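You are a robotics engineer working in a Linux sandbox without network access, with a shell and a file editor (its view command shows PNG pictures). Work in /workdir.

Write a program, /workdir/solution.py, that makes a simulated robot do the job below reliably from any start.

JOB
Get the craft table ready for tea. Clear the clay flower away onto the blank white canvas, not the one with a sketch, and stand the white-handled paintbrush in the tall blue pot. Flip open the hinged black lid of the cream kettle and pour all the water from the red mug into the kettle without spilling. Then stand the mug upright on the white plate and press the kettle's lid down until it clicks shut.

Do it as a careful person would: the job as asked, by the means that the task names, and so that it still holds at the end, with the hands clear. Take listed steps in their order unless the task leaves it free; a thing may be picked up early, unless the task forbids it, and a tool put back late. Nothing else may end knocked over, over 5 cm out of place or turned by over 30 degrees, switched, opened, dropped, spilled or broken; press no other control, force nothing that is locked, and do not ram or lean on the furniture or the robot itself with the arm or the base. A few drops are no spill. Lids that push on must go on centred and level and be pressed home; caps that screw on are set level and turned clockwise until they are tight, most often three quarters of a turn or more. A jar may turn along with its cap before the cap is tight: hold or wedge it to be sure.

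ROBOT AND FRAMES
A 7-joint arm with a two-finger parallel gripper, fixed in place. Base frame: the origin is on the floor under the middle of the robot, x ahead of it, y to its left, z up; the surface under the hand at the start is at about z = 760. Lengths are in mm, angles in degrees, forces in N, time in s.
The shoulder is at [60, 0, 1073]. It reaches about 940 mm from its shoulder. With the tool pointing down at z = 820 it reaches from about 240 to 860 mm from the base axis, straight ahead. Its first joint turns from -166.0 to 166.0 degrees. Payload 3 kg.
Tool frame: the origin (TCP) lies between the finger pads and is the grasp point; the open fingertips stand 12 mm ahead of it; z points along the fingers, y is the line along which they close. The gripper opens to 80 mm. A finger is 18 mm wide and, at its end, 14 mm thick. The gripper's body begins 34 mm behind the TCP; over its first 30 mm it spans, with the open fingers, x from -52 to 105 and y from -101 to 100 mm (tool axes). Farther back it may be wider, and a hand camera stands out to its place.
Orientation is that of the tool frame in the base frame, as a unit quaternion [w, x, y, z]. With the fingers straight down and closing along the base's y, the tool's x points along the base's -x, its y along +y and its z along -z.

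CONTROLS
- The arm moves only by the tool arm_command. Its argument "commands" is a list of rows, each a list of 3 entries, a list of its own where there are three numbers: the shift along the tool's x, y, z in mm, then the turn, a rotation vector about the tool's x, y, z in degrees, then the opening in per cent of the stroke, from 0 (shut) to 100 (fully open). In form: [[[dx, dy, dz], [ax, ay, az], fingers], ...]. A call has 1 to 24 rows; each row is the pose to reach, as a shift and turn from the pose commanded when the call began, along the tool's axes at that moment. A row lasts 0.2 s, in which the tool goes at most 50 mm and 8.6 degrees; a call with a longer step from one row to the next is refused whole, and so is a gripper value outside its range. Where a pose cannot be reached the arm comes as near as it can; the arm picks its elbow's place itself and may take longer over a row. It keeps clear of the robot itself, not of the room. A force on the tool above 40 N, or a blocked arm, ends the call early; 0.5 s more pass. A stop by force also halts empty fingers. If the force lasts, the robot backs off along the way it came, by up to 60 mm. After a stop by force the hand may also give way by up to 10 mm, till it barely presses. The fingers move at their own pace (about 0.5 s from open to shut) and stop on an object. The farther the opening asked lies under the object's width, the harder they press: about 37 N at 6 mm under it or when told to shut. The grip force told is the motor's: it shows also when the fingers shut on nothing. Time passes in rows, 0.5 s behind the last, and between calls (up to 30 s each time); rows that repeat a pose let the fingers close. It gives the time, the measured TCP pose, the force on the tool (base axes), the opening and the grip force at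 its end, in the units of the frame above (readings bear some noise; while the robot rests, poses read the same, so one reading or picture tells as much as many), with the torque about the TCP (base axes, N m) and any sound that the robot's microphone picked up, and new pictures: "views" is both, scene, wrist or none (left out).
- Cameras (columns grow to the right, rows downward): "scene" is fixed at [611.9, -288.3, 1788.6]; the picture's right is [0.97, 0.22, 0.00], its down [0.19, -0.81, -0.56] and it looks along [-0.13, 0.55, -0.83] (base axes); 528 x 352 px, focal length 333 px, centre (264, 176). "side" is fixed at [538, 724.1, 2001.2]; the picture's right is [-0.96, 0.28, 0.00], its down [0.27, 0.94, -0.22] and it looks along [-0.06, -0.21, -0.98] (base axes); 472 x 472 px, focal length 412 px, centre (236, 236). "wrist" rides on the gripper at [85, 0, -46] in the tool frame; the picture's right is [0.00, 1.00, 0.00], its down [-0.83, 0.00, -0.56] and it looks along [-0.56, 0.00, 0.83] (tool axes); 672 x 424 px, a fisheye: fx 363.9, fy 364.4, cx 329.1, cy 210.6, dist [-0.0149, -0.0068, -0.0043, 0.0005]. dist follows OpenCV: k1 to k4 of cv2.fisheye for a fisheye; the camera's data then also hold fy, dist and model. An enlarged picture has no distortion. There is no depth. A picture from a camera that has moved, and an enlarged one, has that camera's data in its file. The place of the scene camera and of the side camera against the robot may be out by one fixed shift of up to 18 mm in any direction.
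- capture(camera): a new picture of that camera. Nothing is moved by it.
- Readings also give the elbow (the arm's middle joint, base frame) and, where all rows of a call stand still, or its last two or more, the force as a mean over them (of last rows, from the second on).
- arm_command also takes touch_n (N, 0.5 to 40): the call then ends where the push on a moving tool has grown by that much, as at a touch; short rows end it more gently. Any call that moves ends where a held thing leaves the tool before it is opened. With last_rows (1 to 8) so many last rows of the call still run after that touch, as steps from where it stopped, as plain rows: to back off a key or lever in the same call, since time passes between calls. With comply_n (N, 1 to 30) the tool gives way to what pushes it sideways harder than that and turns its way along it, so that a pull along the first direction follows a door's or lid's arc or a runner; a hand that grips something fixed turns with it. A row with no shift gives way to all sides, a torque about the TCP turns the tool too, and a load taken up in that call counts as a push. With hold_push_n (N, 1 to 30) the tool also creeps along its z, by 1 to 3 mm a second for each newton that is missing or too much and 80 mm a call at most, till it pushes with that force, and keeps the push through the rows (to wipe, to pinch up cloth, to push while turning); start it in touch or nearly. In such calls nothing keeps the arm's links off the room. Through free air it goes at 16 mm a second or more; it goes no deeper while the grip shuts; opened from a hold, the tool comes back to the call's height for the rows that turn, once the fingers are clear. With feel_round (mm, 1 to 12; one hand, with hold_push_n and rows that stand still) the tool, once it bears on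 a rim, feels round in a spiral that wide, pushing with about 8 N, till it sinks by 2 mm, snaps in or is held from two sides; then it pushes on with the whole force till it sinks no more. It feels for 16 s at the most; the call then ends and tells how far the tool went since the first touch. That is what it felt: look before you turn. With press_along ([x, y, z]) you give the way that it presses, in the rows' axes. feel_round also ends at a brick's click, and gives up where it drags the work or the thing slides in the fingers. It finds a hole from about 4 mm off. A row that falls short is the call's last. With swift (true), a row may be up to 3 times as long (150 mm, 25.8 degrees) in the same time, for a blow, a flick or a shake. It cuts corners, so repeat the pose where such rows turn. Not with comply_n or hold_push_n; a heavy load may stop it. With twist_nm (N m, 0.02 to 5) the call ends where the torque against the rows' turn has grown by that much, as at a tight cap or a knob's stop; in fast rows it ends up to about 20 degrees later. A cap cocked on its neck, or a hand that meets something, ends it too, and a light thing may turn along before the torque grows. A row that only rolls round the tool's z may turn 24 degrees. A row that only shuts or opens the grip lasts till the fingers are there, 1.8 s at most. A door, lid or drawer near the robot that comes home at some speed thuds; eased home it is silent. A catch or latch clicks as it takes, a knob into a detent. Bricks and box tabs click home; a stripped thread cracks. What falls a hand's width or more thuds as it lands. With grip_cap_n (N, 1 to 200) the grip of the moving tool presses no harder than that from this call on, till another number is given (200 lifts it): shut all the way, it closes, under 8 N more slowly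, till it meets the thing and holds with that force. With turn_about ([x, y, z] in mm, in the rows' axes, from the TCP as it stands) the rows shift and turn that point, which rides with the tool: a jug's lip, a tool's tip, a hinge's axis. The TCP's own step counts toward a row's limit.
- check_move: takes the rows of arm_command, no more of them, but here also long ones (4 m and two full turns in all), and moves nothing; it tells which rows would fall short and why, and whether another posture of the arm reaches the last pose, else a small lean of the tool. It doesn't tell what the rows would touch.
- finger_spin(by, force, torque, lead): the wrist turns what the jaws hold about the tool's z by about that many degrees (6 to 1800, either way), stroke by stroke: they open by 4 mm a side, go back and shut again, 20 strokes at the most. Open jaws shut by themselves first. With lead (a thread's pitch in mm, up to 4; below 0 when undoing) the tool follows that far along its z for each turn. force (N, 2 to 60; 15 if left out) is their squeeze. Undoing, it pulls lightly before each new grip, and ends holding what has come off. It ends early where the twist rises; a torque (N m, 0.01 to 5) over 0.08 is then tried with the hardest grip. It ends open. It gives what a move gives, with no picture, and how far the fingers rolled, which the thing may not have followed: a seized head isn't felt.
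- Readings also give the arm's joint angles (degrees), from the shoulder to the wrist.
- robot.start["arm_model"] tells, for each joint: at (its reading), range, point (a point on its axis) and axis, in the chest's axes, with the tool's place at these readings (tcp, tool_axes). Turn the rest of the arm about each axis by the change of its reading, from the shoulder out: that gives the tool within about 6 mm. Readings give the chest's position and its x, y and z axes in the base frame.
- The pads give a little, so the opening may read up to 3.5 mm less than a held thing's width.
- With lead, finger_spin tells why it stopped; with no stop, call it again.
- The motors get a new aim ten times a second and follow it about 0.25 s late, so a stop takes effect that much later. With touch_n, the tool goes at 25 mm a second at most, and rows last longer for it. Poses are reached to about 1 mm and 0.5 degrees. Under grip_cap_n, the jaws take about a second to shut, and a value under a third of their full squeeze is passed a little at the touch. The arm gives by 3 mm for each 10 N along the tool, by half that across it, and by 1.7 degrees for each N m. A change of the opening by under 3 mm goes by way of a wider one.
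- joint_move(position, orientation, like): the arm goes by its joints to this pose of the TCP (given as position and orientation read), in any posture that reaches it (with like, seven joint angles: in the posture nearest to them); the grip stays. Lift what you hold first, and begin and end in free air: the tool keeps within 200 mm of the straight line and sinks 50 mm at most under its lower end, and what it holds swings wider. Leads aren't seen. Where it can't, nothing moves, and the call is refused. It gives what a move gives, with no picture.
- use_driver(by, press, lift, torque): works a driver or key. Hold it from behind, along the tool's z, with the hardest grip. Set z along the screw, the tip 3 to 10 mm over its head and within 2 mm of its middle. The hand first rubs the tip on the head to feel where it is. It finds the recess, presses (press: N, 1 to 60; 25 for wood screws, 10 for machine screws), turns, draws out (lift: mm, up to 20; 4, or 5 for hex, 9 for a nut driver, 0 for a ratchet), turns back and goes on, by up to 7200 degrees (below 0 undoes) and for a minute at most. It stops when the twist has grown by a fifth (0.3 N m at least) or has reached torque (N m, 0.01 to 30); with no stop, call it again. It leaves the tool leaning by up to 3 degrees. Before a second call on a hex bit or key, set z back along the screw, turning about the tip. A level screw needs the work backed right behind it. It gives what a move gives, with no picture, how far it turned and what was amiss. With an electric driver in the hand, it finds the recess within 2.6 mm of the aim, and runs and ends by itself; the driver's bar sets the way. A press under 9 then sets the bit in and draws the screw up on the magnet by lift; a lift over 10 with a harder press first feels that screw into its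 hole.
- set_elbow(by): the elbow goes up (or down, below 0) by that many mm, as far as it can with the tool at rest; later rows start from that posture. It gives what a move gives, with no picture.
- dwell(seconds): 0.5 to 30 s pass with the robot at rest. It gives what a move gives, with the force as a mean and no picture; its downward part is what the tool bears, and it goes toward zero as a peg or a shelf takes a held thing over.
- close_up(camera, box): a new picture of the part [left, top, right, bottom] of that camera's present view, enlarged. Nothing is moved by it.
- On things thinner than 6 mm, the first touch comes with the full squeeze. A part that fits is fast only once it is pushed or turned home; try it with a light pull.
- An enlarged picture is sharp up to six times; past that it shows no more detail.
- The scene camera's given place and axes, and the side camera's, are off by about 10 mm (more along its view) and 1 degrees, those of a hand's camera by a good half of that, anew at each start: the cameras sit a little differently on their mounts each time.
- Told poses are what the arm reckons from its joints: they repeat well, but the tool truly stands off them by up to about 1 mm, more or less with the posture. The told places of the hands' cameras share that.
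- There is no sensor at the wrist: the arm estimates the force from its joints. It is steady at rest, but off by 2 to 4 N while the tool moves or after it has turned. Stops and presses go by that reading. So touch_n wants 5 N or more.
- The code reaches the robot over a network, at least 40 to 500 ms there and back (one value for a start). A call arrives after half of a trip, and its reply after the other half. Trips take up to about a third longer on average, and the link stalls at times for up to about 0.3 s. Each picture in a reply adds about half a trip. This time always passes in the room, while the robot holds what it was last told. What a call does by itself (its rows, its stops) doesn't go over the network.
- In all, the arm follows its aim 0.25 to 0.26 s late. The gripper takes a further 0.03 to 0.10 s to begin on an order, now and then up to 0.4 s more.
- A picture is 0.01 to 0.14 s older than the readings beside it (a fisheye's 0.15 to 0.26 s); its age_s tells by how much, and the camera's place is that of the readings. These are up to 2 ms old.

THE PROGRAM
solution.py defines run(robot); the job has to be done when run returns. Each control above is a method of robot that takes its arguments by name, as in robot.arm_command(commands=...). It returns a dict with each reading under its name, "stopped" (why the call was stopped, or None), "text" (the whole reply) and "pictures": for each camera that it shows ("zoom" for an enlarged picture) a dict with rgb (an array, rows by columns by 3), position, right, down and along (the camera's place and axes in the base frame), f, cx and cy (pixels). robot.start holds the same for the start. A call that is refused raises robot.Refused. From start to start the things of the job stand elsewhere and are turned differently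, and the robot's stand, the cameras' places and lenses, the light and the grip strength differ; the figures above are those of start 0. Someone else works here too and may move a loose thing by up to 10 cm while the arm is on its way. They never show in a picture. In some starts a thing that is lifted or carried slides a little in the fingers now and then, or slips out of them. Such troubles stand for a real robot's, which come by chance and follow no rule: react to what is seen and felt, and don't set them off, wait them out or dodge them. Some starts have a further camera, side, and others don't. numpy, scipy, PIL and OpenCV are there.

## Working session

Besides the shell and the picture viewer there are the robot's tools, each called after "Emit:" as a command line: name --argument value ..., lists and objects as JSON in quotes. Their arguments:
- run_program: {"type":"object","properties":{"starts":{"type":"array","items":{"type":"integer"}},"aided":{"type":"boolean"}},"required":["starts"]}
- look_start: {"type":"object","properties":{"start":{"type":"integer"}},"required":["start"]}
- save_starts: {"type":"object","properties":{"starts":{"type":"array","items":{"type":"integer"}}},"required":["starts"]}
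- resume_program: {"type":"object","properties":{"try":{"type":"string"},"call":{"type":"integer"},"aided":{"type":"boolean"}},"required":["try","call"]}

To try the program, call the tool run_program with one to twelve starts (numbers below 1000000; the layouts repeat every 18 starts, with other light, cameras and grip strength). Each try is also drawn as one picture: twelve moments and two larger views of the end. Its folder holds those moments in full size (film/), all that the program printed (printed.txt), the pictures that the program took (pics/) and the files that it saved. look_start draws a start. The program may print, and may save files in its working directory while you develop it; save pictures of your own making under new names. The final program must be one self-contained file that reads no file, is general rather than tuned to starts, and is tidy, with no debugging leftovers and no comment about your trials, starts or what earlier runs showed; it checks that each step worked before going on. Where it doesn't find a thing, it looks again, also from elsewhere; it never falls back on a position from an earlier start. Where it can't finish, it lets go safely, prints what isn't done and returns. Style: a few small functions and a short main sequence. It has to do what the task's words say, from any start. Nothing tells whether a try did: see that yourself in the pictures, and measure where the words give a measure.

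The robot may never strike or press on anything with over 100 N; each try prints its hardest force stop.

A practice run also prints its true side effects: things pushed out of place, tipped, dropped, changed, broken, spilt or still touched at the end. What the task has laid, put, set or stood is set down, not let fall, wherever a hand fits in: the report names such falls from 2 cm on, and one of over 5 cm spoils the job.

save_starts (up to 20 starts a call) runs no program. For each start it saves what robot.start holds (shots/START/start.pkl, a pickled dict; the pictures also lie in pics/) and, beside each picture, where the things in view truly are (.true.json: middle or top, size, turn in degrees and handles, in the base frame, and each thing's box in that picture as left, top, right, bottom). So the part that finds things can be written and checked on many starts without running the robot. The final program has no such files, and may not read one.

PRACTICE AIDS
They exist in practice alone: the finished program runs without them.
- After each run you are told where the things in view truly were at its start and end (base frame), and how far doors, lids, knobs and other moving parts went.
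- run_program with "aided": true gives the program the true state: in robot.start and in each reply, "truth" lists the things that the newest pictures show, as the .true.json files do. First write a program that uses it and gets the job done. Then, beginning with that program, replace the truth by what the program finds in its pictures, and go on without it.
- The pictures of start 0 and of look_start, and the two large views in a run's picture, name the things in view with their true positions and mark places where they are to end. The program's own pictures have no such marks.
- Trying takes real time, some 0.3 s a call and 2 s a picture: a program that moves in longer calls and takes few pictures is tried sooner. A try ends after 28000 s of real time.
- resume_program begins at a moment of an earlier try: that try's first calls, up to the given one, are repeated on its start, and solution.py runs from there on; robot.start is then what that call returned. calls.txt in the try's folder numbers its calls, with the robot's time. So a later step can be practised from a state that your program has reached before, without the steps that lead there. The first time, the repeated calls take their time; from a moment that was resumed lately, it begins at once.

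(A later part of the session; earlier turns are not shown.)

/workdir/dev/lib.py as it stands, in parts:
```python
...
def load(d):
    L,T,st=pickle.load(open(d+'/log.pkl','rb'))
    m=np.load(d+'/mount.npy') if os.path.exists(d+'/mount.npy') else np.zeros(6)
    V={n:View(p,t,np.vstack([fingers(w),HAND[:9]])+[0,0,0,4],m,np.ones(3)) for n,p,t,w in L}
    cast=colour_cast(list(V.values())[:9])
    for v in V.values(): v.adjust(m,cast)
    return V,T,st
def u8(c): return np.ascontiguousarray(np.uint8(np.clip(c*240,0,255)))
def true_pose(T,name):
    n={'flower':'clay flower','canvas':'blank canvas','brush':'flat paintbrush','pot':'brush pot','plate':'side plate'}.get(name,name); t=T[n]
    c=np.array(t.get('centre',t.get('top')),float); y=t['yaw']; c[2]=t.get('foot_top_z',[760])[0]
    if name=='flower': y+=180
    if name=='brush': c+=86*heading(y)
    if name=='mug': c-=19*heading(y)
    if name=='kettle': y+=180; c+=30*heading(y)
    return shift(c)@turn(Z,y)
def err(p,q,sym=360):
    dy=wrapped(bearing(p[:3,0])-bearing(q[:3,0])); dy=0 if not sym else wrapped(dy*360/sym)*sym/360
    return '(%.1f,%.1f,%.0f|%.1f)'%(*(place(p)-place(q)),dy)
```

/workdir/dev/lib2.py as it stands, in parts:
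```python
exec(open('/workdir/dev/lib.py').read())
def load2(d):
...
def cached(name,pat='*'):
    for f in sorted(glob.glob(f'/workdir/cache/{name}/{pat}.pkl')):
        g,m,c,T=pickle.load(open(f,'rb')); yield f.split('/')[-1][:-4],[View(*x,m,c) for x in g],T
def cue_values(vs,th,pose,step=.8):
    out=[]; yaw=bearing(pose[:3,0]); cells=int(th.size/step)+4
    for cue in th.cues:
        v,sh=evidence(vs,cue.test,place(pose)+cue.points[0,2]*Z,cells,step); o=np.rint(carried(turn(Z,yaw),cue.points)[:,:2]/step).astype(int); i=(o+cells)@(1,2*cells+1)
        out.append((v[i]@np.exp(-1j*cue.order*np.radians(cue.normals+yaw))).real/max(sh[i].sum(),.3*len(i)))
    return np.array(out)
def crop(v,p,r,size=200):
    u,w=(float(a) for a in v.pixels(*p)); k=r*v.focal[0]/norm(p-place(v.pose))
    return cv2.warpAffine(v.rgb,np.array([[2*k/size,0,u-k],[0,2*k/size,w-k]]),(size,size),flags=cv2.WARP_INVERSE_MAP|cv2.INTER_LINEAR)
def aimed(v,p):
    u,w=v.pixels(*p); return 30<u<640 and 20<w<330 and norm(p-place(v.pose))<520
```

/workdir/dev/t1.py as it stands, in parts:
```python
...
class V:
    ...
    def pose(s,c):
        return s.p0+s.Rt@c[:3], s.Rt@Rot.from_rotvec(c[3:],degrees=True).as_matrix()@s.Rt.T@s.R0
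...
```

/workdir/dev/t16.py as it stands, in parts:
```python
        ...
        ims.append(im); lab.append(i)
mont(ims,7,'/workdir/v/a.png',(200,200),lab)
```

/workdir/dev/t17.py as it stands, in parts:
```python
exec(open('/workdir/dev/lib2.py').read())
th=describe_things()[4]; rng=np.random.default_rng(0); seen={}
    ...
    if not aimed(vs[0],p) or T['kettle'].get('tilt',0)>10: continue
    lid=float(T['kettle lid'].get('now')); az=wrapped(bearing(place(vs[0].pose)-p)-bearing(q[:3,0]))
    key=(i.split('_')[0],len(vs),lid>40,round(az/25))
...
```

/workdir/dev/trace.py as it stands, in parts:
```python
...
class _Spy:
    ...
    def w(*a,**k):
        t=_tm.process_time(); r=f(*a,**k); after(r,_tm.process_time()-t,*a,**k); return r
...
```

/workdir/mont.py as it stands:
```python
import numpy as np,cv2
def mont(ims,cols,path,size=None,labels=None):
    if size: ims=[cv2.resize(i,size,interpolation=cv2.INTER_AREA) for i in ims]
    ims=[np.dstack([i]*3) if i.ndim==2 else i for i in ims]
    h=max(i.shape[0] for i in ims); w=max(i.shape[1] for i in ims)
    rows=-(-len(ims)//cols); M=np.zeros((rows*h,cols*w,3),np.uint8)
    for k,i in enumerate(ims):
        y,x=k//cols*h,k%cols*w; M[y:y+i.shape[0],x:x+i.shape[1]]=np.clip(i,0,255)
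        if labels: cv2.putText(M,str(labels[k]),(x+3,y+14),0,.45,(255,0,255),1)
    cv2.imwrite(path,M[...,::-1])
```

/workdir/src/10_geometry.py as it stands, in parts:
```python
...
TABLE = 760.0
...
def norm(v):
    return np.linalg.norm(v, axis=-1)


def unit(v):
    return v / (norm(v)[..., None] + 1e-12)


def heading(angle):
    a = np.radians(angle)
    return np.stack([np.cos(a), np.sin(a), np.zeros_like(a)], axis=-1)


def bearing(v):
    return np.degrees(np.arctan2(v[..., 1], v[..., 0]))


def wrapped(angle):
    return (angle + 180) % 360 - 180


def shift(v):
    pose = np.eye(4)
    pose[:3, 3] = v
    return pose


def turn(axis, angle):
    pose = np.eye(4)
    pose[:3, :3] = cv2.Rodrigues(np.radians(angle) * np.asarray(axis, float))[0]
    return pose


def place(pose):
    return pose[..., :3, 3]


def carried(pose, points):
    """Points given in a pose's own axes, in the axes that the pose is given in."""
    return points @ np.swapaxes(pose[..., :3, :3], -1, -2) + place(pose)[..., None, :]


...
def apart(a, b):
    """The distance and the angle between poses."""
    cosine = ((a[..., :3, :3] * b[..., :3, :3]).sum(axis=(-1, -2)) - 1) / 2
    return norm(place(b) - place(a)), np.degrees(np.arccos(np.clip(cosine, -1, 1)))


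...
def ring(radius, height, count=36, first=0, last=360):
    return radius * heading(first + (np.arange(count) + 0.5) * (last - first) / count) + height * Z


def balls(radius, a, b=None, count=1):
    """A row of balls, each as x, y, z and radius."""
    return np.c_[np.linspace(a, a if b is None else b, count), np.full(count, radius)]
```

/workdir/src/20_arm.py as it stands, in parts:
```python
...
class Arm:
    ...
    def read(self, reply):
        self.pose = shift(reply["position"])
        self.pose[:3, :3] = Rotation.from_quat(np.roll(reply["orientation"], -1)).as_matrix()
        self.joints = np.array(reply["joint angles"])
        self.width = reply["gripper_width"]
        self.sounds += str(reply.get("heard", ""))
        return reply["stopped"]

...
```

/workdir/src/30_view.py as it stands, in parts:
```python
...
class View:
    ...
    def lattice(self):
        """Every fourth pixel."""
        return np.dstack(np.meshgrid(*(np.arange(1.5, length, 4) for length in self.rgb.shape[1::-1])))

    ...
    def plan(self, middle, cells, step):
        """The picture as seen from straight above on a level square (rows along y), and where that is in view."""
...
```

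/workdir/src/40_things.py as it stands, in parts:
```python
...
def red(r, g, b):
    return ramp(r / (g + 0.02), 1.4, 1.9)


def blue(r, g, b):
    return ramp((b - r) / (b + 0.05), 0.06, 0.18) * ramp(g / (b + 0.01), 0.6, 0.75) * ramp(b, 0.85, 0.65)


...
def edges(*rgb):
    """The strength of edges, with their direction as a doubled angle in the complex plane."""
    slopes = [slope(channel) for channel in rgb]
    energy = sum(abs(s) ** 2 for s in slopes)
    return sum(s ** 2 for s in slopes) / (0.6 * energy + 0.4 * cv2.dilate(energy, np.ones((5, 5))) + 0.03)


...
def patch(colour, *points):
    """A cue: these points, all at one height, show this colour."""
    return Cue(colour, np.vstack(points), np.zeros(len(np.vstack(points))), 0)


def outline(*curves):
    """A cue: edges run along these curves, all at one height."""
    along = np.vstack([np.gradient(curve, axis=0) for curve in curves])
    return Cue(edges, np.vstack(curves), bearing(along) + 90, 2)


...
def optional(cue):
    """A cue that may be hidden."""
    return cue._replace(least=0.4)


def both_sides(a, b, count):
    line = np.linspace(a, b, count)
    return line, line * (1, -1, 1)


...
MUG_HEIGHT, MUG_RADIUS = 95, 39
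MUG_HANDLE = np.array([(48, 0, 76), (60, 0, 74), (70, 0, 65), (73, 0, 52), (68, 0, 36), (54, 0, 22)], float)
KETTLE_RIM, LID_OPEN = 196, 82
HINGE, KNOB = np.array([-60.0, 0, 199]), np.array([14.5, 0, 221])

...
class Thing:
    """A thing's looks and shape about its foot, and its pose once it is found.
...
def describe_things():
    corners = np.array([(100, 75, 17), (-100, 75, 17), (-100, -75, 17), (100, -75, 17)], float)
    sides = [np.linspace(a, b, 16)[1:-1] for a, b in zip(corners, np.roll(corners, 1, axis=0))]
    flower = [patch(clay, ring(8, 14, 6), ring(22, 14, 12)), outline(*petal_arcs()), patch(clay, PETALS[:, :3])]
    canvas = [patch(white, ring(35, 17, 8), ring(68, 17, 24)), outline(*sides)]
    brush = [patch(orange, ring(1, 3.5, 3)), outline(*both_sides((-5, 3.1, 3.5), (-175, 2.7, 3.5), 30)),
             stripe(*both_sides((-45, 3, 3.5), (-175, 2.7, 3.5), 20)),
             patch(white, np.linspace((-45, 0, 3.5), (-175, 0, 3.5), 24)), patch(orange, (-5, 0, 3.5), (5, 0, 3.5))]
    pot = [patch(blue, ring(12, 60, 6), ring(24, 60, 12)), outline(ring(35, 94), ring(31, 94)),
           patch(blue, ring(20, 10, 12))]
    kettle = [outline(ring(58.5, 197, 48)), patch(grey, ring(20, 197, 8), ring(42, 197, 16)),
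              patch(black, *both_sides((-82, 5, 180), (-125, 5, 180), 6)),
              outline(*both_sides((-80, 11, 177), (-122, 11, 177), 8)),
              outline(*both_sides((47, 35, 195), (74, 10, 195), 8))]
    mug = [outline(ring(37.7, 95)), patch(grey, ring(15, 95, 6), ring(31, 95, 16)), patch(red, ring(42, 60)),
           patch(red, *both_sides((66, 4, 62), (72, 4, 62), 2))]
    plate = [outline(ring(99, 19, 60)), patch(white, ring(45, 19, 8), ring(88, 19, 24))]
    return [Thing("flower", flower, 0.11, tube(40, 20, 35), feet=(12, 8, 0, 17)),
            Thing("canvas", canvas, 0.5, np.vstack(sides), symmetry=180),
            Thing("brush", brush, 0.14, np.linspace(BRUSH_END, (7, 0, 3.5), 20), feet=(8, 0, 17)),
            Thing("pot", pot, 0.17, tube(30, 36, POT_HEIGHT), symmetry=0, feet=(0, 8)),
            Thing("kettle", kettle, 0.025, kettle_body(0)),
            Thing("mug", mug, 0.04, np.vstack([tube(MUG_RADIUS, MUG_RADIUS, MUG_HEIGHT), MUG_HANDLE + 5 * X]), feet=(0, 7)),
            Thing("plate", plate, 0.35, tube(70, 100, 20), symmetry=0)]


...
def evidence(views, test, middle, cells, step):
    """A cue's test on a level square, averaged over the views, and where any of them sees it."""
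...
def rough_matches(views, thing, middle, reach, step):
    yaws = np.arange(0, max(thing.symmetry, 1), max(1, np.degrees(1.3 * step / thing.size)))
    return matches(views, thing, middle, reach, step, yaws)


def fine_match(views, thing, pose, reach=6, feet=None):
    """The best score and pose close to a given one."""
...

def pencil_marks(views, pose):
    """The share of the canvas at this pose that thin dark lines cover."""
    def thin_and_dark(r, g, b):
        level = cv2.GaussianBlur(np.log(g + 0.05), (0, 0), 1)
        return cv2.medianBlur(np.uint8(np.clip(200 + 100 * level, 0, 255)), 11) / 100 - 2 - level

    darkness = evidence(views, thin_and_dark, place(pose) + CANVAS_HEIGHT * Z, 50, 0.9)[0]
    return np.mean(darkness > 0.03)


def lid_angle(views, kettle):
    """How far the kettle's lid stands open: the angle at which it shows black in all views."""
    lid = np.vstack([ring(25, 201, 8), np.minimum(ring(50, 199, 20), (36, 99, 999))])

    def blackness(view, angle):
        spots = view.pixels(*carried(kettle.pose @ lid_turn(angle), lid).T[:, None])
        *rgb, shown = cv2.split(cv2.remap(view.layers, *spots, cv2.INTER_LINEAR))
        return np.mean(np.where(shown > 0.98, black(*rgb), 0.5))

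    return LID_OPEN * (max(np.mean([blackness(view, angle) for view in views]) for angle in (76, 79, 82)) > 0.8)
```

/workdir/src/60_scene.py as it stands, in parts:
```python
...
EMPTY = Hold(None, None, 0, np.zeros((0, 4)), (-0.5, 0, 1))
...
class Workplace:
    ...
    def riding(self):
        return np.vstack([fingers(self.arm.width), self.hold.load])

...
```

```bash
cd /workdir && export OMP_NUM_THREADS=1 OPENBLAS_NUM_THREADS=1 && cat > dev/t18.py <<'E'
exec(open('/workdir/dev/lib2.py').read())
th=describe_things()[4]; seen={}; acc={}
S=.4;C=240
for i,vs,T in cached('kettle'):
    q=true_pose(T,'kettle'); p=place(q)+200*Z
    if not aimed(vs[0],p) or T['kettle'].get('tilt',0)>10 or len(vs)<4: continue
    lid=float(T['kettle lid'].get('now'))>40; az=wrapped(bearing(place(vs[0].pose)-p)-bearing(q[:3,0]))
    key=(i.split('_')[0],lid,round(az/25))
    if key in seen or len(vs[0].riding)>20: continue
    seen[key]=1
    for v in vs:
        v.pose=np.linalg.inv(q)@v.pose
        for z in (196,201,226) if not lid else (196,):
            c,_=v.plan(np.array([0,0,z],float),C,S); c2=cv2.resize(c,None,fx=.5,fy=.5,interpolation=cv2.INTER_AREA)
            acc.setdefault((lid,z),[]).append(np.dstack([c,cv2.resize(abs(edges(*cv2.split(c2))).astype('f4'),c.shape[:2])]))
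ims=[]
for k in sorted(acc):
    a=np.mean(acc[k],0)
    for im in (u8(a[...,:3]**.6),u8(np.dstack([a[...,3]]*3)*1.3)):
        for j in (0,4):
            for x in th.cues[j].points: cv2.circle(im,(int(round(C+x[0]/S)),int(round(C+x[1]/S))),1,(255,0,0),-1)
        for x in KNOB+ring(11.5,0,12): cv2.circle(im,(int(round(C+x[0]/S)),int(round(C+x[1]/S))),1,(0,255,0),-1)
        ims.append(im)
mont([ims[k] for k in (2,4,6,3,5,7)],3,'/workdir/v/a.png',(481,481),['shut201','shut226','open196']*2)
E
python dev/t18.py
```

```text
(no output)
```

View /workdir/v/a.png

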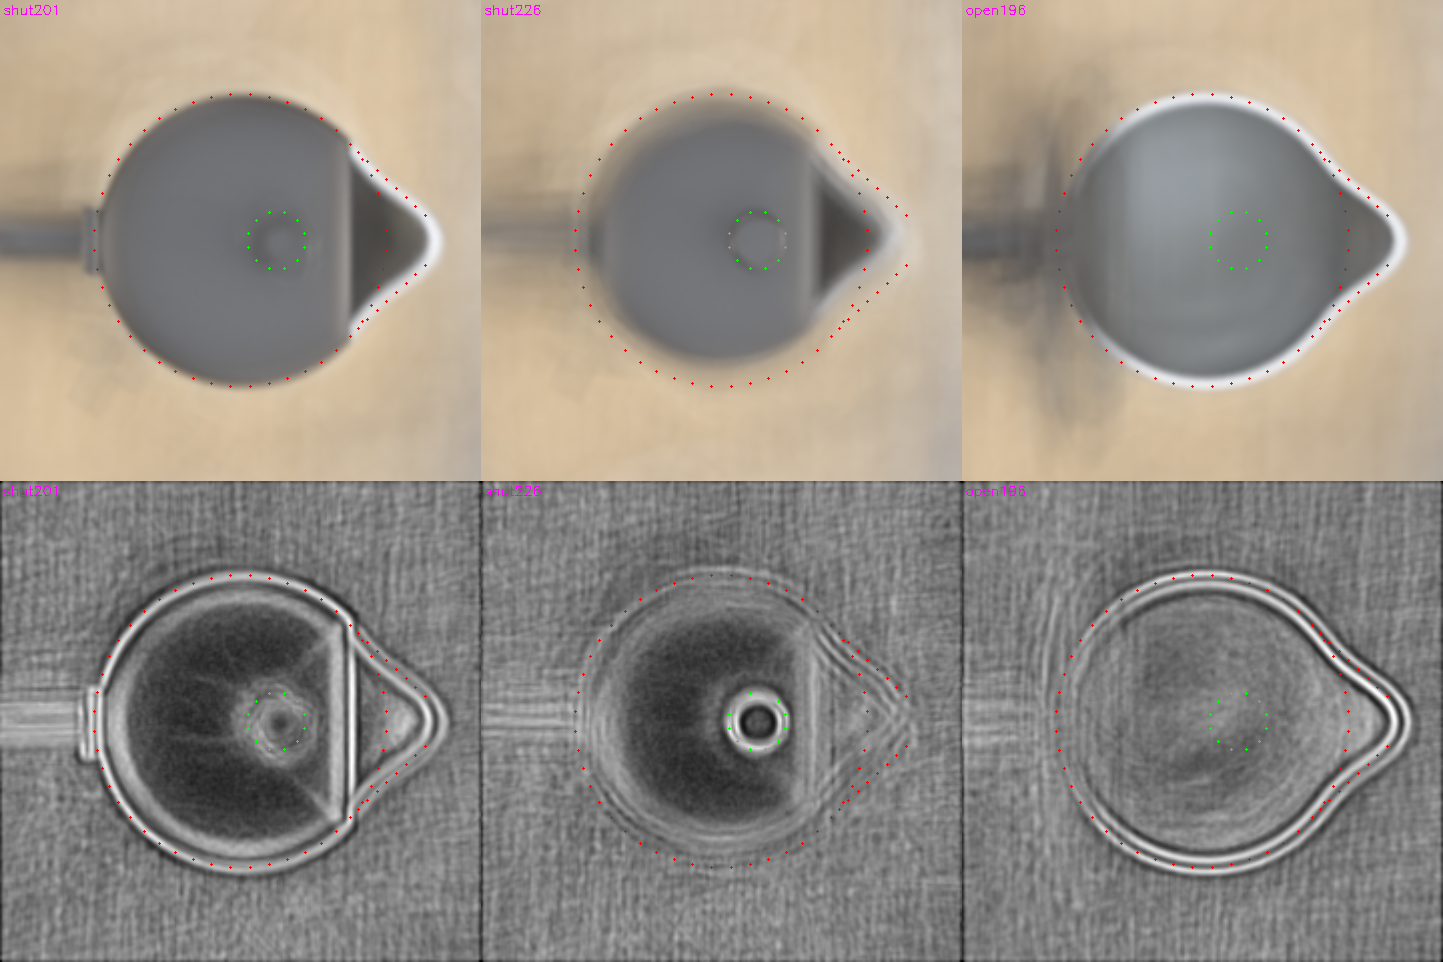

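```bash
cd /workdir && export OMP_NUM_THREADS=1 OPENBLAS_NUM_THREADS=1 && cat >> dev/t18.py <<'E'
from scipy.signal import find_peaks
for k in ((True,196),(False,201),(False,196)):
  a=np.mean(acc[k],0)[...,3]; a=(a+a[::-1])/2; r=np.arange(35,90,.2); print(k,end=' ')
  for t in (0,4,8,12,16,20,25,30,35,40,50,70,90,120,150):
    pr=ndimage.map_coordinates(a,[C+r*np.sin(np.radians(t))/S,C+r*np.cos(np.radians(t))/S],order=1); pk=find_peaks(pr,height=.5,prominence=.08)[0]; print(t,r[pk].round(1),end='; ')
  print()
a=np.mean(acc[False,226],0)[...,3]; x=(np.arange(481)-C)*S; print(x[find_peaks(a[C-1:C+2].mean(0),height=.55,prominence=.08)[0]])
E
python dev/t18.py
```

```text
(True, 196) 0 [66.8 76.8 82.4]; 4 [66.6 75.8 81.4]; 8 [55.4 72.4 78.4]; 12 [55.6 68.2 74.6]; 16 [64.4 70.4]; 20 [48.  61.2 66.8]; 25 [58.8 63.8]; 30 [57.4 62.2]; 35 [56.8 61.6]; 40 [56.6 61.2]; 50 [56.2 61. ]; 70 [55.8 60.4]; 90 [55.2 59.6]; 120 [54.4 58.8]; 150 []; 
(False, 201) 0 [38.  44.4 66.8 75.2 81.2]; 4 [39.6 44.6 65.4 74.2 79.8]; 8 [40.4 45.  71.2 77.4]; 12 [40.2 45.4 67.2]; 16 [39.8 46.2 63.6]; 20 [40.4 47.4 60.4]; 25 [42.  49.  57.8]; 30 [44.  51.2 56.4 61. ]; 35 [46.4 55.4 60.6]; 40 [48.6 57.4]; 50 [59.2]; 70 [59.2]; 90 [50.  58.8]; 120 [57.6]; 150 [56.8]; 
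(False, 196) 0 [41.2 45.6 69.2 76.8 82.4]; 4 [41.2 45.4 66.2 75.6 81.2]; 8 [41.6 45.8 63.  72.4 78.4]; 12 [41.8 46.6 68.2 74.8]; 16 [42.8 47.2 64.4 70.8]; 20 [43.4 48.2 61.2 66.8]; 25 [44.6 50.  58.8 63.8]; 30 [46.6 52.2 57.4 62.4]; 35 [49.4 57.  61.6]; 40 [52.  58.4]; 50 [60.2]; 70 [60.]; 90 [51.6 58.8]; 120 [58.6]; 150 [57.8]; 
[-68.  -56.8 -47.6   2.8   6.   23.6  26.   36.4]
```

```bash
cd /workdir && export OMP_NUM_THREADS=1 OPENBLAS_NUM_THREADS=1 && python - <<'E'
s=open('src/40_things.py').read()
s=s.replace('np.array([-60.0, 0, 199]), np.array([14.5, 0, 221])','np.array([-61.4, 0, 199]), np.array([13.0, 0, 221])')
a=s.index('    kettle = [outline'); b=s.index('    mug = [outline')
s=s[:a]+'''    kettle = [outline(ring(59.3, 196, 48)), patch(grey, ring(20, 196, 8), ring(42, 196, 16)),
              outline(*both_sides((49, 27.3, 196), (70.3, 10.1, 196), 8), *both_sides((53, 30, 196), (75.5, 12, 196), 6)),
              optional(patch(black, *both_sides((-83, 5, 180), (-126, 5, 180), 6))),
              optional(outline(*both_sides((-81, 11, 177), (-123, 11, 177), 8)))]
'''+s[b:]
s=s.replace('Thing("kettle", kettle, 0.025,','Thing("kettle", kettle, 0.07,')
a=s.index('def lid_angle')
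s=s[:a]+'''def lid_shut(views, kettle):
    """Tells whether the lid's knob and front edge show where they are on a shut kettle."""
    lid = Thing("lid", [outline(KNOB + ring(9, 5, 16)), outline(np.linspace((43, -26, 201), (43, 26, 201), 12))], 0.2, None)
    return fine_match(views, lid, kettle.pose, reach=3)[0] > lid.enough
'''
s=s.replace('\n\n\n\ndef pencil','\n\n\ndef pencil')
open('src/40_things.py','w').write(s)
s=open('dev/lib.py').read().replace('c+=30*heading','c+=31.4*heading'); open('dev/lib.py','w').write(s)
E
cat > dev/t17.py <<'E'
exec(open('/workdir/dev/lib2.py').read())
th=describe_things()[4]; rng=np.random.default_rng(0); seen={}; R={}
lidt = Thing("lid", [outline(ring(9, 226, 16)), outline(np.linspace((30, -26, 201), (30, 26, 201), 12))], 0.2, None)
for i,vs,T in cached('kettle'):
    q=true_pose(T,'kettle'); p=place(q)+200*Z
    if not aimed(vs[0],p) or T['kettle'].get('tilt',0)>10: continue
    lid=float(T['kettle lid'].get('now')); az=wrapped(bearing(place(vs[0].pose)-p)-bearing(q[:3,0]))
    key=(i.split('_')[0],len(vs),lid>40,round(az/25))
    if key in seen: continue
    seen[key]=1
    s,m=fine_match(vs,th,q,reach=12); off=[0]
    for _ in range(6):
        o=shift(rng.uniform(22,90)*heading(rng.uniform(0,360)))@q; a,b=fine_match(vs[:1],th,o,reach=12); off.append(a*(apart(o,b)[0]<11))
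    e=np.linalg.inv(q)@m
    R.setdefault((len(vs),lid>40,len(vs[0].riding)>20),[]).append((s,fine_match(vs[:1],th,q,reach=12)[0],max(off),*e[:2,3],bearing(e[:3,0]),fine_match(vs,lidt,m@shift((13,0,0)),reach=3)[0]))
for k,r in sorted(R.items()): r=np.array(r); print(k,len(r),'min',r.min(0),'max',r.max(0))
E
python dev/t17.py
```

```text
(1, False, False) 15 min [ 0.21  0.21  0.   -2.45 -1.6  -0.45  0.15] max [0.35 0.35 0.01 2.13 1.71 0.45 0.52]
(1, True, False) 6 min [ 0.06  0.06  0.   -4.    0.22 -0.45  0.02] max [0.11 0.11 0.01 2.25 1.6  0.91 0.08]
(4, False, False) 13 min [ 0.23  0.26  0.   -0.8  -1.6  -0.45  0.36] max [0.39 0.43 0.01 1.01 1.69 0.45 0.56]
(4, True, False) 18 min [ 0.07  0.08  0.   -1.54 -0.8  -0.91  0.  ] max [0.27 0.34 0.01 1.12 0.91 0.45 0.03]
(4, True, True) 12 min [ 0.09  0.11  0.   -0.8  -1.6  -2.27  0.  ] max [0.18 0.24 0.02 1.62 1.04 0.91 0.06]
```

```bash
cd /workdir && export OMP_NUM_THREADS=1 OPENBLAS_NUM_THREADS=1 && sed -i 's/Thing("kettle", kettle, 0.07,/Thing("kettle", kettle, 0.055,/; s/12))\], 0.2, None)/12))], 0.18, None)/' src/40_things.py && cat > dev/t19.py <<'E'
exec(open('/workdir/dev/lib2.py').read())
th=describe_things()[5]; acc={}; S=.5;C=170; singles=[]
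for i,vs,T in cached('mug'):
    q=true_pose(T,'mug'); p=place(q)+90*Z
    if not aimed(vs[0],p) or len(vs[0].riding)>20: continue
    s,m=fine_match(vs,th,q,reach=12); print(i,len(vs),'%.3f'%s,err(m,q),cue_values(vs,th,m)); 
    if len(singles)<16: singles.append(crop(vs[0],p,90,170))
    for v in vs:
        v.pose=np.linalg.inv(q)@v.pose
        for z in (95,78,65,52):
            c,_=v.plan(np.array([0,0,z],float),C,S); c2=cv2.resize(c,None,fx=.6,fy=.6,interpolation=cv2.INTER_AREA)
            acc.setdefault(z,[]).append(np.dstack([red(*cv2.split(c)),cv2.resize(abs(edges(*cv2.split(c2))).astype('f4'),c.shape[:2])]))
ims=[]
for k in acc:
    a=np.mean(acc[k],0); ims.append(u8(np.dstack([a[...,0],a[...,1],a[...,1]]))); x=(np.arange(2*C+1)-C)*S
    if k==95:
        from scipy.signal import find_peaks
        print(x[find_peaks(a[C-3:C+4,:,1].mean(0),height=.45,prominence=.05)[0]],x[find_peaks(a[:,C-3:C+4,1].mean(1),height=.45,prominence=.05)[0]])
    else: print(k,'red along x',a[C,C+80::8,0])
top=np.hstack(ims)[:,:1360]; bot=np.vstack([np.hstack(singles[:8]),np.hstack(singles[8:16])])
cv2.imwrite('/workdir/v/a.png',np.vstack([top,bot])[...,::-1])
E
python dev/t19.py | sed 's/ 0\./ ./g; s/\[0\./[./'
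```

```text
009s0_335 4 .106 (0.8,-1.6,0|-0.8) [.62 1.   .17 1.  ]
009s0_341 1 .347 (-4.0,1.6,0|-4.8) [.74 .97 .51 .94]
009s0_425 4 .155 (-0.8,-0.8,0|-4.8) [.68 .98 .31 .75]
010s10_232 4 .044 (3.2,-0.8,0|1.6) [.63 1.   .09 .82]
010s10_238 1 .319 (-1.6,-0.8,0|2.4) [.77 1.   .41 1.  ]
010s16_489 4 .081 (1.6,-1.6,0|-1.6) [.62 1.   .13 .99]
010s16_495 1 .238 (0.0,1.6,0|-0.8) [.59 1.   .4  1.  ]
010s16_609 4 .100 (-0.8,-1.6,0|0.8) [.65 .99 .16 .99]
010s17_230 4 .085 (1.6,-4.0,0|-2.4) [.58 1.   .15 .98]
010s17_236 1 .308 (-0.8,1.6,0|5.6) [.77 .97 .41 1.  ]
010s17_320 4 .065 (3.2,2.4,0|2.4) [.61 .97 .13 .84]
010s1_231 4 .124 (1.6,-1.6,0|-0.8) [.61 1.   .2  1.  ]
010s1_237 1 .308 (-2.4,-1.6,0|5.6) [.74 .97 .43 1.  ]
010s1_335 4 .129 (-2.4,-3.2,0|-0.8) [.67 .99 .2  .99]
010s2_272 4 .075 (3.2,-2.4,0|-2.4) [.52 1.   .15 .98]
010s2_278 1 .263 (0.0,1.6,0|-0.8) [.75 .96 .37 1.  ]
010s4_258 4 .082 (0.8,-1.6,0|-0.8) [.62 1.   .13 .98]
010s4_264 1 .304 (-2.4,1.6,0|-4.8) [.76 .91 .44 1.  ]
010s5_232 4 .097 (1.6,-1.6,0|-0.8) [.67 1.   .15 .98]
010s5_238 1 .296 (-0.8,2.4,0|-5.6) [.73 .95 .43 .99]
010s5_308 4 .110 (-0.8,-2.4,0|-1.6) [.67 1.   .18 .93]
010s6_258 4 .103 (0.8,0.8,0|2.4) [.59 1.   .18 .99]
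010s6_264 1 .252 (-3.2,-1.6,0|-4.8) [.49 .96 .54 1.  ]
010s7_434 4 .086 (0.0,2.4,0|2.4) [.57 1.   .15 1.  ]
010s7_440 1 .266 (0.8,1.6,0|-5.6) [.7  .94 .41 .98]
010s7_512 4 .063 (0.0,0.0,0|0.8) [.71 .98 .09 .99]
010s8_257 4 .080 (3.2,0.0,0|-1.6) [.54 1.   .15 .98]
010s8_263 1 .289 (0.0,0.8,0|-0.8) [.74 .99 .4  1.  ]
[-83.  -71.  -37.5 -34.  -22.5  36.5  40.   49. ] [-38. -35.  27.  36.  39.]
78 red along x [.63 .92 .99 1.   .99 .99 1.   .93 .79 .32 .17 .07]
65 red along x [.67 .81 .8  .83 .84 .85 .88 .99 1.   .42 .1  .  ]
52 red along x [.67 .7  .74 .76 .79 .8  .86 .94 .99 .54 .02 .  ]
```

View /workdir/v/a.png

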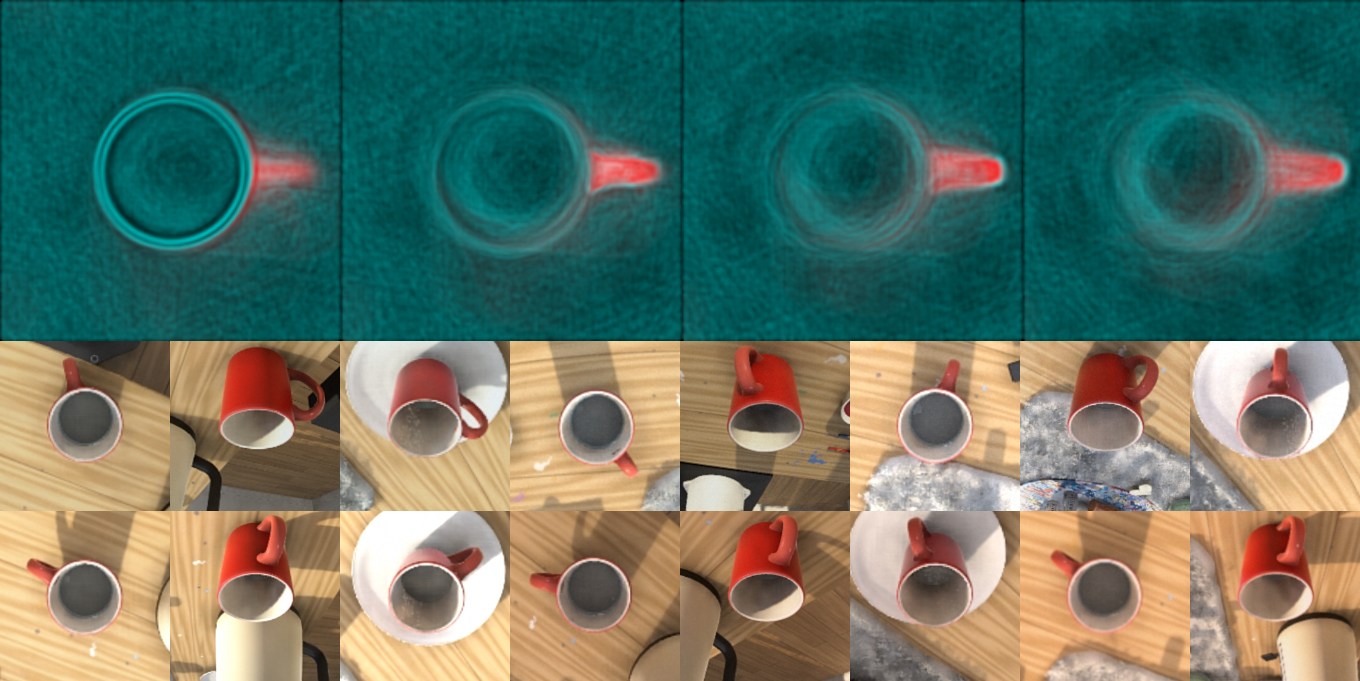

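```bash
cd /workdir && export OMP_NUM_THREADS=1 OPENBLAS_NUM_THREADS=1 && python - <<'E'
s=open('src/40_things.py').read()
a=s.index('    mug = [outline'); b=s.index('    plate = [outline')
s=s[:a]+'''    mug = [outline(ring(35.4, 95), ring(38.6, 95)), patch(grey, ring(15, 95, 6), ring(31, 95, 16)),
           patch(red, ring(42, 72, 12), *both_sides((48, 3.5, 72), (68, 3.5, 72), 6)),
           optional(patch(red, *both_sides((66, 4, 60), (72, 4, 60), 2)))]
'''+s[b:]
open('src/40_things.py','w').write(s)
s=open('dev/lib.py').read().replace('c-=19*heading','c-=17.8*heading'); open('dev/lib.py','w').write(s)
E
cat > dev/t20.py <<'E'
# true vs displaced scores, and rivals
exec(open('/workdir/dev/lib2.py').read())
rng=np.random.default_rng(0)
for th in describe_things():
    if th.name not in sys.argv[2:]: continue
    R={}; seen={}
    for i,vs,T in cached(th.name,sys.argv[1]):
        try: q=true_pose(T,th.name)
        except KeyError: continue
        th.pose=q
        if not aimed(vs[0],th.top()) or q[2,3]>790 or (th.name=='brush' and T['flat paintbrush']['tilt']>20): continue
        key=(i.split('_')[0],len(vs),*(place(vs[0].pose)/40).round())
        if key in seen: continue
        seen[key]=1; off=[0]
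        if len(vs)==1:
            s,m=fine_match(vs,th,q,reach=12)
            for _ in range(12):
                o=shift(rng.uniform(22,90)*heading(rng.uniform(0,360)))@q; a,b=fine_match(vs,th,o,reach=12); off.append(a*(apart(o,b)[0]<11))
        else:
            c=[fine_match(vs,th,r,feet=th.feet) for _,r in itertools.islice(rough_matches(vs,th,np.r_[th.top()[:2],TABLE+th.feet[0]],200,2),3)]
            s,m=c[0]; off+=[a for a,b in c if apart(b,q)[0]>25]
        e=np.linalg.inv(q)@m; sym=th.symmetry
        R.setdefault(len(vs),[]).append((s,max(off),*e[:2,3],wrapped(bearing(e[:3,0])*360/sym)*sym/360 if sym else 0))
    for k,r in sorted(R.items()): r=np.array(r); print(th.name,th.enough,k,len(r),'min',r.min(0),'max',r.max(0))
E
cat > dev/t21.py <<'E'
exec(open('/workdir/dev/lib2.py').read())
for th in describe_things():
    if th.name not in sys.argv[2:]: continue
    print(th.name,end=': ')
    for i,vs,T in cached('survey',sys.argv[1]):
        if int(i.split('_')[1])>60: continue
        try: q=true_pose(T,th.name)
        except KeyError: continue
        c=list(itertools.islice(rough_matches(vs,th,np.array([350,0,TABLE+th.feet[0]]),1000,3),4))
        print('%.2f/%.2f'%(max([0]+[a for a,b in c if apart(b,q)[0]<25]),max(a for a,b in c if apart(b,q)[0]>=25)),end=' ')
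    print()
E
(python dev/t20.py '*' mug kettle pot plate canvas brush flower > /tmp/a.txt &  python dev/t21.py '*' mug kettle > /tmp/b.txt; wait); cat /tmp/a.txt /tmp/b.txt
```

```text
flower 0.11 1 13 min [ 0.25  0.    0.8  -1.6  -1.35] max [0.46 0.1  2.83 1.6  1.35]
flower 0.11 4 26 min [   0.1     0.03   -7.07   -6.73 -125.37] max [  0.57   0.11  10.41   5.53 132.07]
canvas 0.5 1 13 min [ 0.78  0.12 -1.11 -1.15 -0.48] max [0.9  0.54 1.77 0.8  0.48]
canvas 0.5 4 20 min [  0.85   0.27  -1.24  -1.2  -86.06] max [  0.93   0.85   8.44 245.98   0.68]
brush 0.14 1 13 min [ 0.39  0.   -0.63 -2.04 -0.33] max [0.63 0.15 6.59 1.01 0.65]
brush 0.14 4 13 min [ 0.34  0.02 -0.99 -2.76 -0.65] max [0.62 0.19 3.35 1.28 0.33]
pot 0.17 1 13 min [ 0.27  0.   -2.6  -1.84  0.  ] max [0.52 0.19 0.99 5.74 0.  ]
pot 0.17 4 15 min [ 0.43  0.02 -1.7  -2.08  0.  ] max [0.67 0.06 1.26 2.55 0.  ]
kettle 0.055 1 15 min [ 0.07  0.   -3.19 -1.6  -0.45] max [0.35 0.03 2.13 1.71 0.45]
kettle 0.055 4 31 min [ 0.06  0.01 -2.39 -1.2  -3.32] max [0.37 0.03 2.4  1.55 2.75]
mug 0.04 1 11 min [ 0.31  0.   -1.08 -0.67 -5.56] max [0.49 0.06 1.06 0.8  4.77]
mug 0.04 4 17 min [ 0.25  0.   -1.46 -4.52 -1.49] max [  0.45   0.07   2.33   2.   104.43]
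plate 0.35 1 6 min [ 0.53  0.13 -2.32 -2.53  0.  ] max [0.61 0.2  3.9  3.35 0.  ]
plate 0.35 4 2 min [ 0.5   0.06  0.69 -0.27  0.  ] max [0.66 0.1  0.85 0.57 0.  ]
kettle: 0.20/0.02 0.11/0.03 0.15/0.03 0.14/0.03 0.18/0.01 0.20/0.02 0.19/0.03 0.18/0.02 0.14/0.03 0.23/0.03 0.21/0.03 0.14/0.02 0.18/0.03 
mug: 0.13/0.02 0.22/0.03 0.37/0.01 0.25/0.02 0.32/0.01 0.37/0.02 0.25/0.01 0.19/0.01 0.24/0.02 0.28/0.02 0.10/0.02 0.25/0.03 0.23/0.01 
```

```bash
cd /workdir && export OMP_NUM_THREADS=1 OPENBLAS_NUM_THREADS=1 && cat > dev/t22.py <<'E'
exec(open('/workdir/dev/lib2.py').read())
th=describe_things()[3]; ims=[];lab=[]
def light(r,g,b): return 1-blue(r,g,b)
for i,vs,T in cached('pot'):
    if len(vs)<4: continue
    v=vs[0]; ray=v.tool[:3,:3]@unit(np.array(EMPTY.sight)); near=place(v.pose)+ray*(854-v.pose[2,3])/ray[2]; near[2]=760
    s,m=fine_match(vs,th,next(rough_matches(vs,th,near,200,2))[1],feet=th.feet)
    def thin_and_light(r,g,b):
        level=cv2.GaussianBlur(np.log(r+.05),(0,0),1); return cv2.morphologyEx(level,cv2.MORPH_TOPHAT,np.ones((13,13)))>.5
    val=[evidence([v],thin_and_light,place(m)+95*Z,30,1)[0].reshape(61,61) for v in vs]; yy,xx=np.mgrid[-30:31,-30:31]
    print(i,'%.2f'%s,T['flat paintbrush']['tilt'],np.array([x[np.hypot(xx,yy)<27].mean() for x in val])*100)
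    if T['flat paintbrush']['tilt']>20: ims.append(crop(v,place(m)+105*Z,105,200)); lab.append(i)
mont(ims,7,'/workdir/v/a.png',(200,200),lab)
E
python dev/t22.py
```

```text
009s0_228 0.65 0 [0. 0. 0. 0.]
009s0_278 0.51 72 [15.8  15.19 15.36 15.75]
010s10_124 0.59 0 [0. 0. 0. 0.]
010s10_175 0.54 62 [18.73 18.51 17.72 17.59]
010s11_151 0.67 0 [0. 0. 0. 0.]
010s11_201 0.55 111 [0.09 4.42 1.4  0.04]
010s16_124 0.61 0 [0. 0. 0. 0.]
010s16_174 0.53 66 [17.59 18.07 17.29 17.33]
010s17_123 0.56 0 [0. 0. 0. 0.]
010s17_173 0.47 90 [17.72 15.75 17.64 15.75]
010s1_124 0.66 0 [0. 0. 0. 0.]
010s1_174 0.53 62 [15.71 16.85 16.98 17.07]
010s2_151 0.66 0 [0. 0. 0. 0.]
010s2_201 0.56 84 [14.05 15.45 12.82 10.9 ]
010s3_151 0.67 0 [0. 0. 0. 0.]
010s3_201 0.61 62 [14.53 15.14 14.05 12.34]
010s4_151 0.63 0 [0. 0. 0. 0.]
010s4_201 0.43 121 [1.44 0.   0.44 1.84]
010s5_124 0.62 0 [0. 0. 0. 0.]
010s5_174 0.55 66 [17.59 18.21 17.42 17.9 ]
010s6_151 0.66 0 [0. 0. 0. 0.]
010s6_201 0.57 121 [0.92 0.96 0.31 2.32]
010s7_152 0.53 0 [0. 0. 0. 0.]
010s7_197 0.58 0 [0. 0. 0. 0.]
010s7_247 0.51 90 [16.63 16.76 16.76 16.76]
010s8_151 0.58 0 [0. 0. 0. 0.]
010s8_200 0.54 60 [14.57 16.02 14.88 13.87]
```

View /workdir/v/a.png

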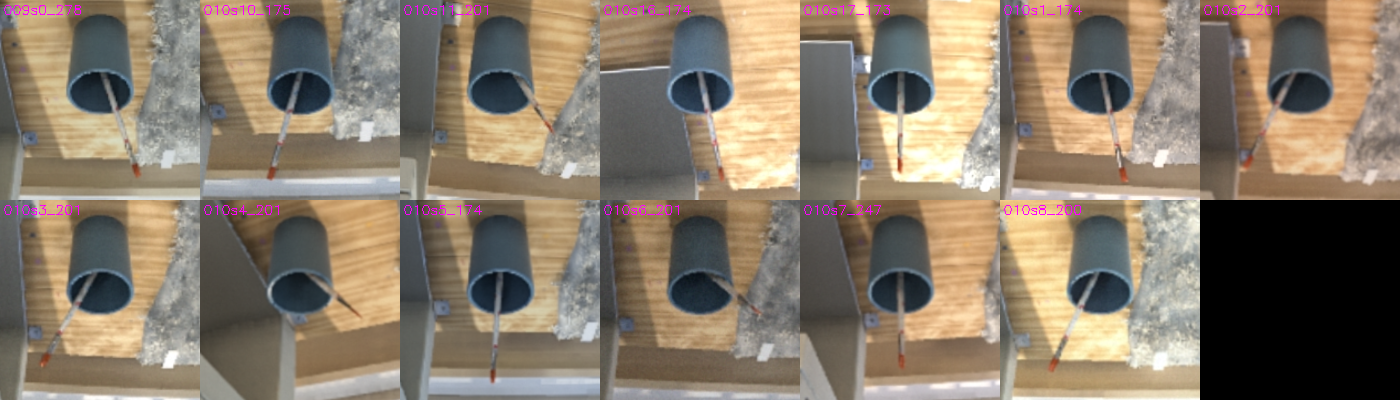

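```bash
cd /workdir && export OMP_NUM_THREADS=1 OPENBLAS_NUM_THREADS=1 && cat > dev/t22.py <<'E'
exec(open('/workdir/dev/lib2.py').read())
th=describe_things()[3]; last={}
for i,vs,T in cached('pot'):
    v=vs[0]; ray=v.tool[:3,:3]@unit(np.array(EMPTY.sight)); near=place(v.pose)+ray*(854-v.pose[2,3])/ray[2]; near[2]=760
    if len(vs)==4: s,m=fine_match(vs,th,next(rough_matches(vs,th,near,200,2))[1],feet=th.feet)
    else: s,m=fine_match(vs,th,m,reach=12)
    val=[evidence([v],lambda r,g,b:r>b+.01,place(m)+95*Z,32,1)[0].reshape(65,65) for v in vs]; yy,xx=np.mgrid[-32:33,-32:33]
    print(i[3:],T['flat paintbrush']['tilt']>55,(np.array([x[np.hypot(xx,yy)<30].mean() for x in val])*100).round(1),end='; ')
E
python dev/t22.py
```

```text
s0_228 False [0. 0. 0. 0.]; s0_260 False [0.]; s0_278 True [1.  3.8 1.6 3.3]; s10_124 False [0. 0. 0. 0.]; s10_156 False [0.]; s10_175 True [0.8 0.8 1.  0.8]; s11_151 False [0. 0. 0. 0.]; s11_183 False [0.]; s11_201 True [3.  6.4 4.5 2. ]; s16_124 False [0. 0. 0. 0.]; s16_156 False [0.]; s16_174 True [1.2 1.4 1.8 1.2]; s17_123 False [0. 0. 0. 0.]; s17_155 False [0.]; s17_173 True [5.1 6.5 3.1 3. ]; s1_124 False [0. 0. 0. 0.]; s1_156 False [0.]; s1_174 True [0.9 0.9 0.8 0.9]; s2_151 False [0. 0. 0. 0.]; s2_183 False [0.]; s2_201 True [1.5 1.6 2.1 1.4]; s3_151 False [0. 0. 0. 0.]; s3_183 False [0.]; s3_201 True [1.  1.1 0.9 1.2]; s4_151 False [0. 0. 0. 0.]; s4_183 False [0.]; s4_201 True [3.2 4.5 2.5 1.1]; s5_124 False [0. 0. 0. 0.]; s5_156 False [0.]; s5_174 True [0.  0.3 0.  0.3]; s6_151 False [0. 0. 0. 0.]; s6_183 False [0.]; s6_201 True [2.2 3.9 2.3 1.2]; s7_152 False [0. 0. 0. 0.]; s7_197 False [0. 0. 0. 0.]; s7_229 False [0.]; s7_247 True [4.8 3.6 4.  3.7]; s8_151 False [0. 0. 0. 0.]; s8_182 False [0.]; s8_200 True [1.  1.5 0.6 0.6]; 
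```

```bash
cd /workdir && export OMP_NUM_THREADS=1 OPENBLAS_NUM_THREADS=1 && sed -i 's/lambda r,g,b:r>b+.01/lambda r,g,b:r\/(b+.03)/; s/    print(i\[3:\].*/    R.setdefault((T["flat paintbrush"]["tilt"]>55,len(vs)),[]).extend([(np.percentile(x[np.hypot(xx,yy)<29],99),np.percentile(x[np.hypot(xx,yy)<29],99)-np.median(x[np.hypot(xx,yy)<29])) for x in val])/; s/last={}/R={}/' dev/t22.py && echo 'for k,r in R.items(): print(k,np.min(r,0),np.median(r,0),np.max(r,0))' >> dev/t22.py && python dev/t22.py
cat > dev/t23.py <<'E'
exec(open('/workdir/dev/lib2.py').read())
def mug_in_hand(view, grip):
    redness = cv2.resize(red(*cv2.split(view.layers[..., :3])), view.lattice().shape[1::-1]) - 0.5
    rays, camera = view.rays(view.lattice()), np.linalg.inv(view.tool) @ view.pose
    def cover(pose):
        seen = np.linalg.inv(pose) @ camera
        eye, ways = place(seen), rays @ seen[:3, :3].T
        ways /= norm(ways[..., :2])[..., None]
        nearest = -ways[..., :2] @ eye[:2]
        inside = MUG_RADIUS ** 2 + nearest ** 2 - eye[:2] @ eye[:2]
        height = eye[2] + ways[..., 2] * (nearest - np.sqrt(abs(inside)))
        return redness[(nearest > 0) & (inside > 0) & (height > 2) & (height < MUG_HEIGHT)].sum()
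    c=[(cover(turn(Y, a) @ grip @ shift((x,0,-d))),a,x,d) for a in range(-50, 31, 2) for d in (-3,0,3,6) for x in (-4,0,4)]
    return max(c)
th=describe_things()[5]
for r in ('009s0','010s1','010s4','010s5','010s6','010s7','010s8','010s16','010s17'):
    L=sorted([(int(i.split('_')[1]),vs,T) for n in ('kettle','plate') for i,vs,T in cached(n,r+'_*') if len(vs[0].riding)>20],key=lambda a:a[0])
    for n,vs,T in (L[0],L[-1]):
        v=vs[-1]; load=v.riding[6:-9]; shape = np.vstack([balls(MUG_RADIUS, 39 * Z, 56 * Z, 2), np.c_[MUG_HANDLE, np.full(len(MUG_HANDLE), 9)],*(np.c_[ring(31, level, 14), np.full(14, 9)] for level in (8, 88))])
        g=np.eye(4); g[:3]=np.linalg.lstsq(np.c_[shape[:,:3],np.ones(len(shape))],load[:,:3],rcond=None)[0].T
        t=time.time(); c,a,x,d=mug_in_hand(v,g); g2=turn(Y,a)@g@shift((x,0,-d)); w=v.tool@g2
        print(r,n,'cover %.0f a %d x %d d %d'%(c,a,x,d),'tilt est %.0f true'%np.degrees(np.arccos(w[2,2])),T['mug']['tilt'],'centre err',carried(w,np.array([[17.8,0,47.5]]))[0]-T['mug']['centre'],'%.1fs'%(time.time()-t))
E
python dev/t23.py
```

```text
(False, 4) [0.48 0.03] [0.53 0.04] [0.6  0.07]
(False, 1) [0.47 0.04] [0.52 0.05] [0.55 0.09]
(True, 4) [0.89 0.36] [0.98 0.47] [1.09 0.61]
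009s0 361 cover 2036 a -4 x 0 d -3 tilt est 4 true 3 centre err [0.55 0.89 3.79] 0.4s
009s0 406 cover 1995 a -6 x 4 d -3 tilt est 6 true 3 centre err [0.42 2.18 3.53] 0.4s
010s1 257 cover 2225 a -2 x 0 d -3 tilt est 2 true 2 centre err [-0.16  1.22  2.87] 0.4s
010s1 316 cover 1373 a -18 x 0 d -3 tilt est 18 true 19 centre err [ 0.37 -0.72  1.43] 0.4s
010s4 286 cover 2398 a -4 x 0 d -3 tilt est 4 true 2 centre err [ 1.63 -1.05  4.28] 0.4s
010s4 328 cover 2165 a -10 x 4 d -3 tilt est 10 true 6 centre err [-1.07  3.17  4.31] 0.4s
010s5 258 cover 2538 a -4 x 0 d -3 tilt est 4 true 2 centre err [0.43 2.8  3.17] 0.4s
010s5 289 cover 2505 a -2 x 0 d -3 tilt est 2 true 2 centre err [1.36 1.25 3.49] 0.4s
010s6 284 cover 1918 a -4 x 0 d 0 tilt est 4 true 4 centre err [ 0.83 -0.12  2.43] 0.4s
010s6 312 cover 1706 a -8 x 0 d 0 tilt est 8 true 7 centre err [ 1.24 -0.19  3.57] 0.4s
010s7 461 cover 1824 a -4 x 0 d 0 tilt est 4 true 4 centre err [-2.11  0.75  2.75] 0.4s
010s7 493 cover 1910 a -4 x 0 d 0 tilt est 4 true 4 centre err [ 2.27 -0.49  2.47] 0.4s
010s8 283 cover 1961 a -2 x 4 d -3 tilt est 2 true 2 centre err [ 2.46 -1.92  2.93] 0.4s
010s8 321 cover 1542 a -8 x 4 d -3 tilt est 8 true 9 centre err [ 0.79 -3.44  1.81] 0.4s
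010s16 515 cover 2206 a -4 x 4 d -3 tilt est 4 true 2 centre err [-1.92 -0.92  1.94] 0.4s
010s16 590 cover 1990 a -8 x 4 d -3 tilt est 8 true 6 centre err [ 0.08 -2.42  2.07] 0.4s
010s17 256 cover 2391 a -6 x 4 d -3 tilt est 6 true 3 centre err [ 2.9  -2.12  2.06] 0.4s
010s17 301 cover 2261 a -6 x 4 d -3 tilt est 6 true 3 centre err [-2.4  -2.65  2.01] 0.4s
```

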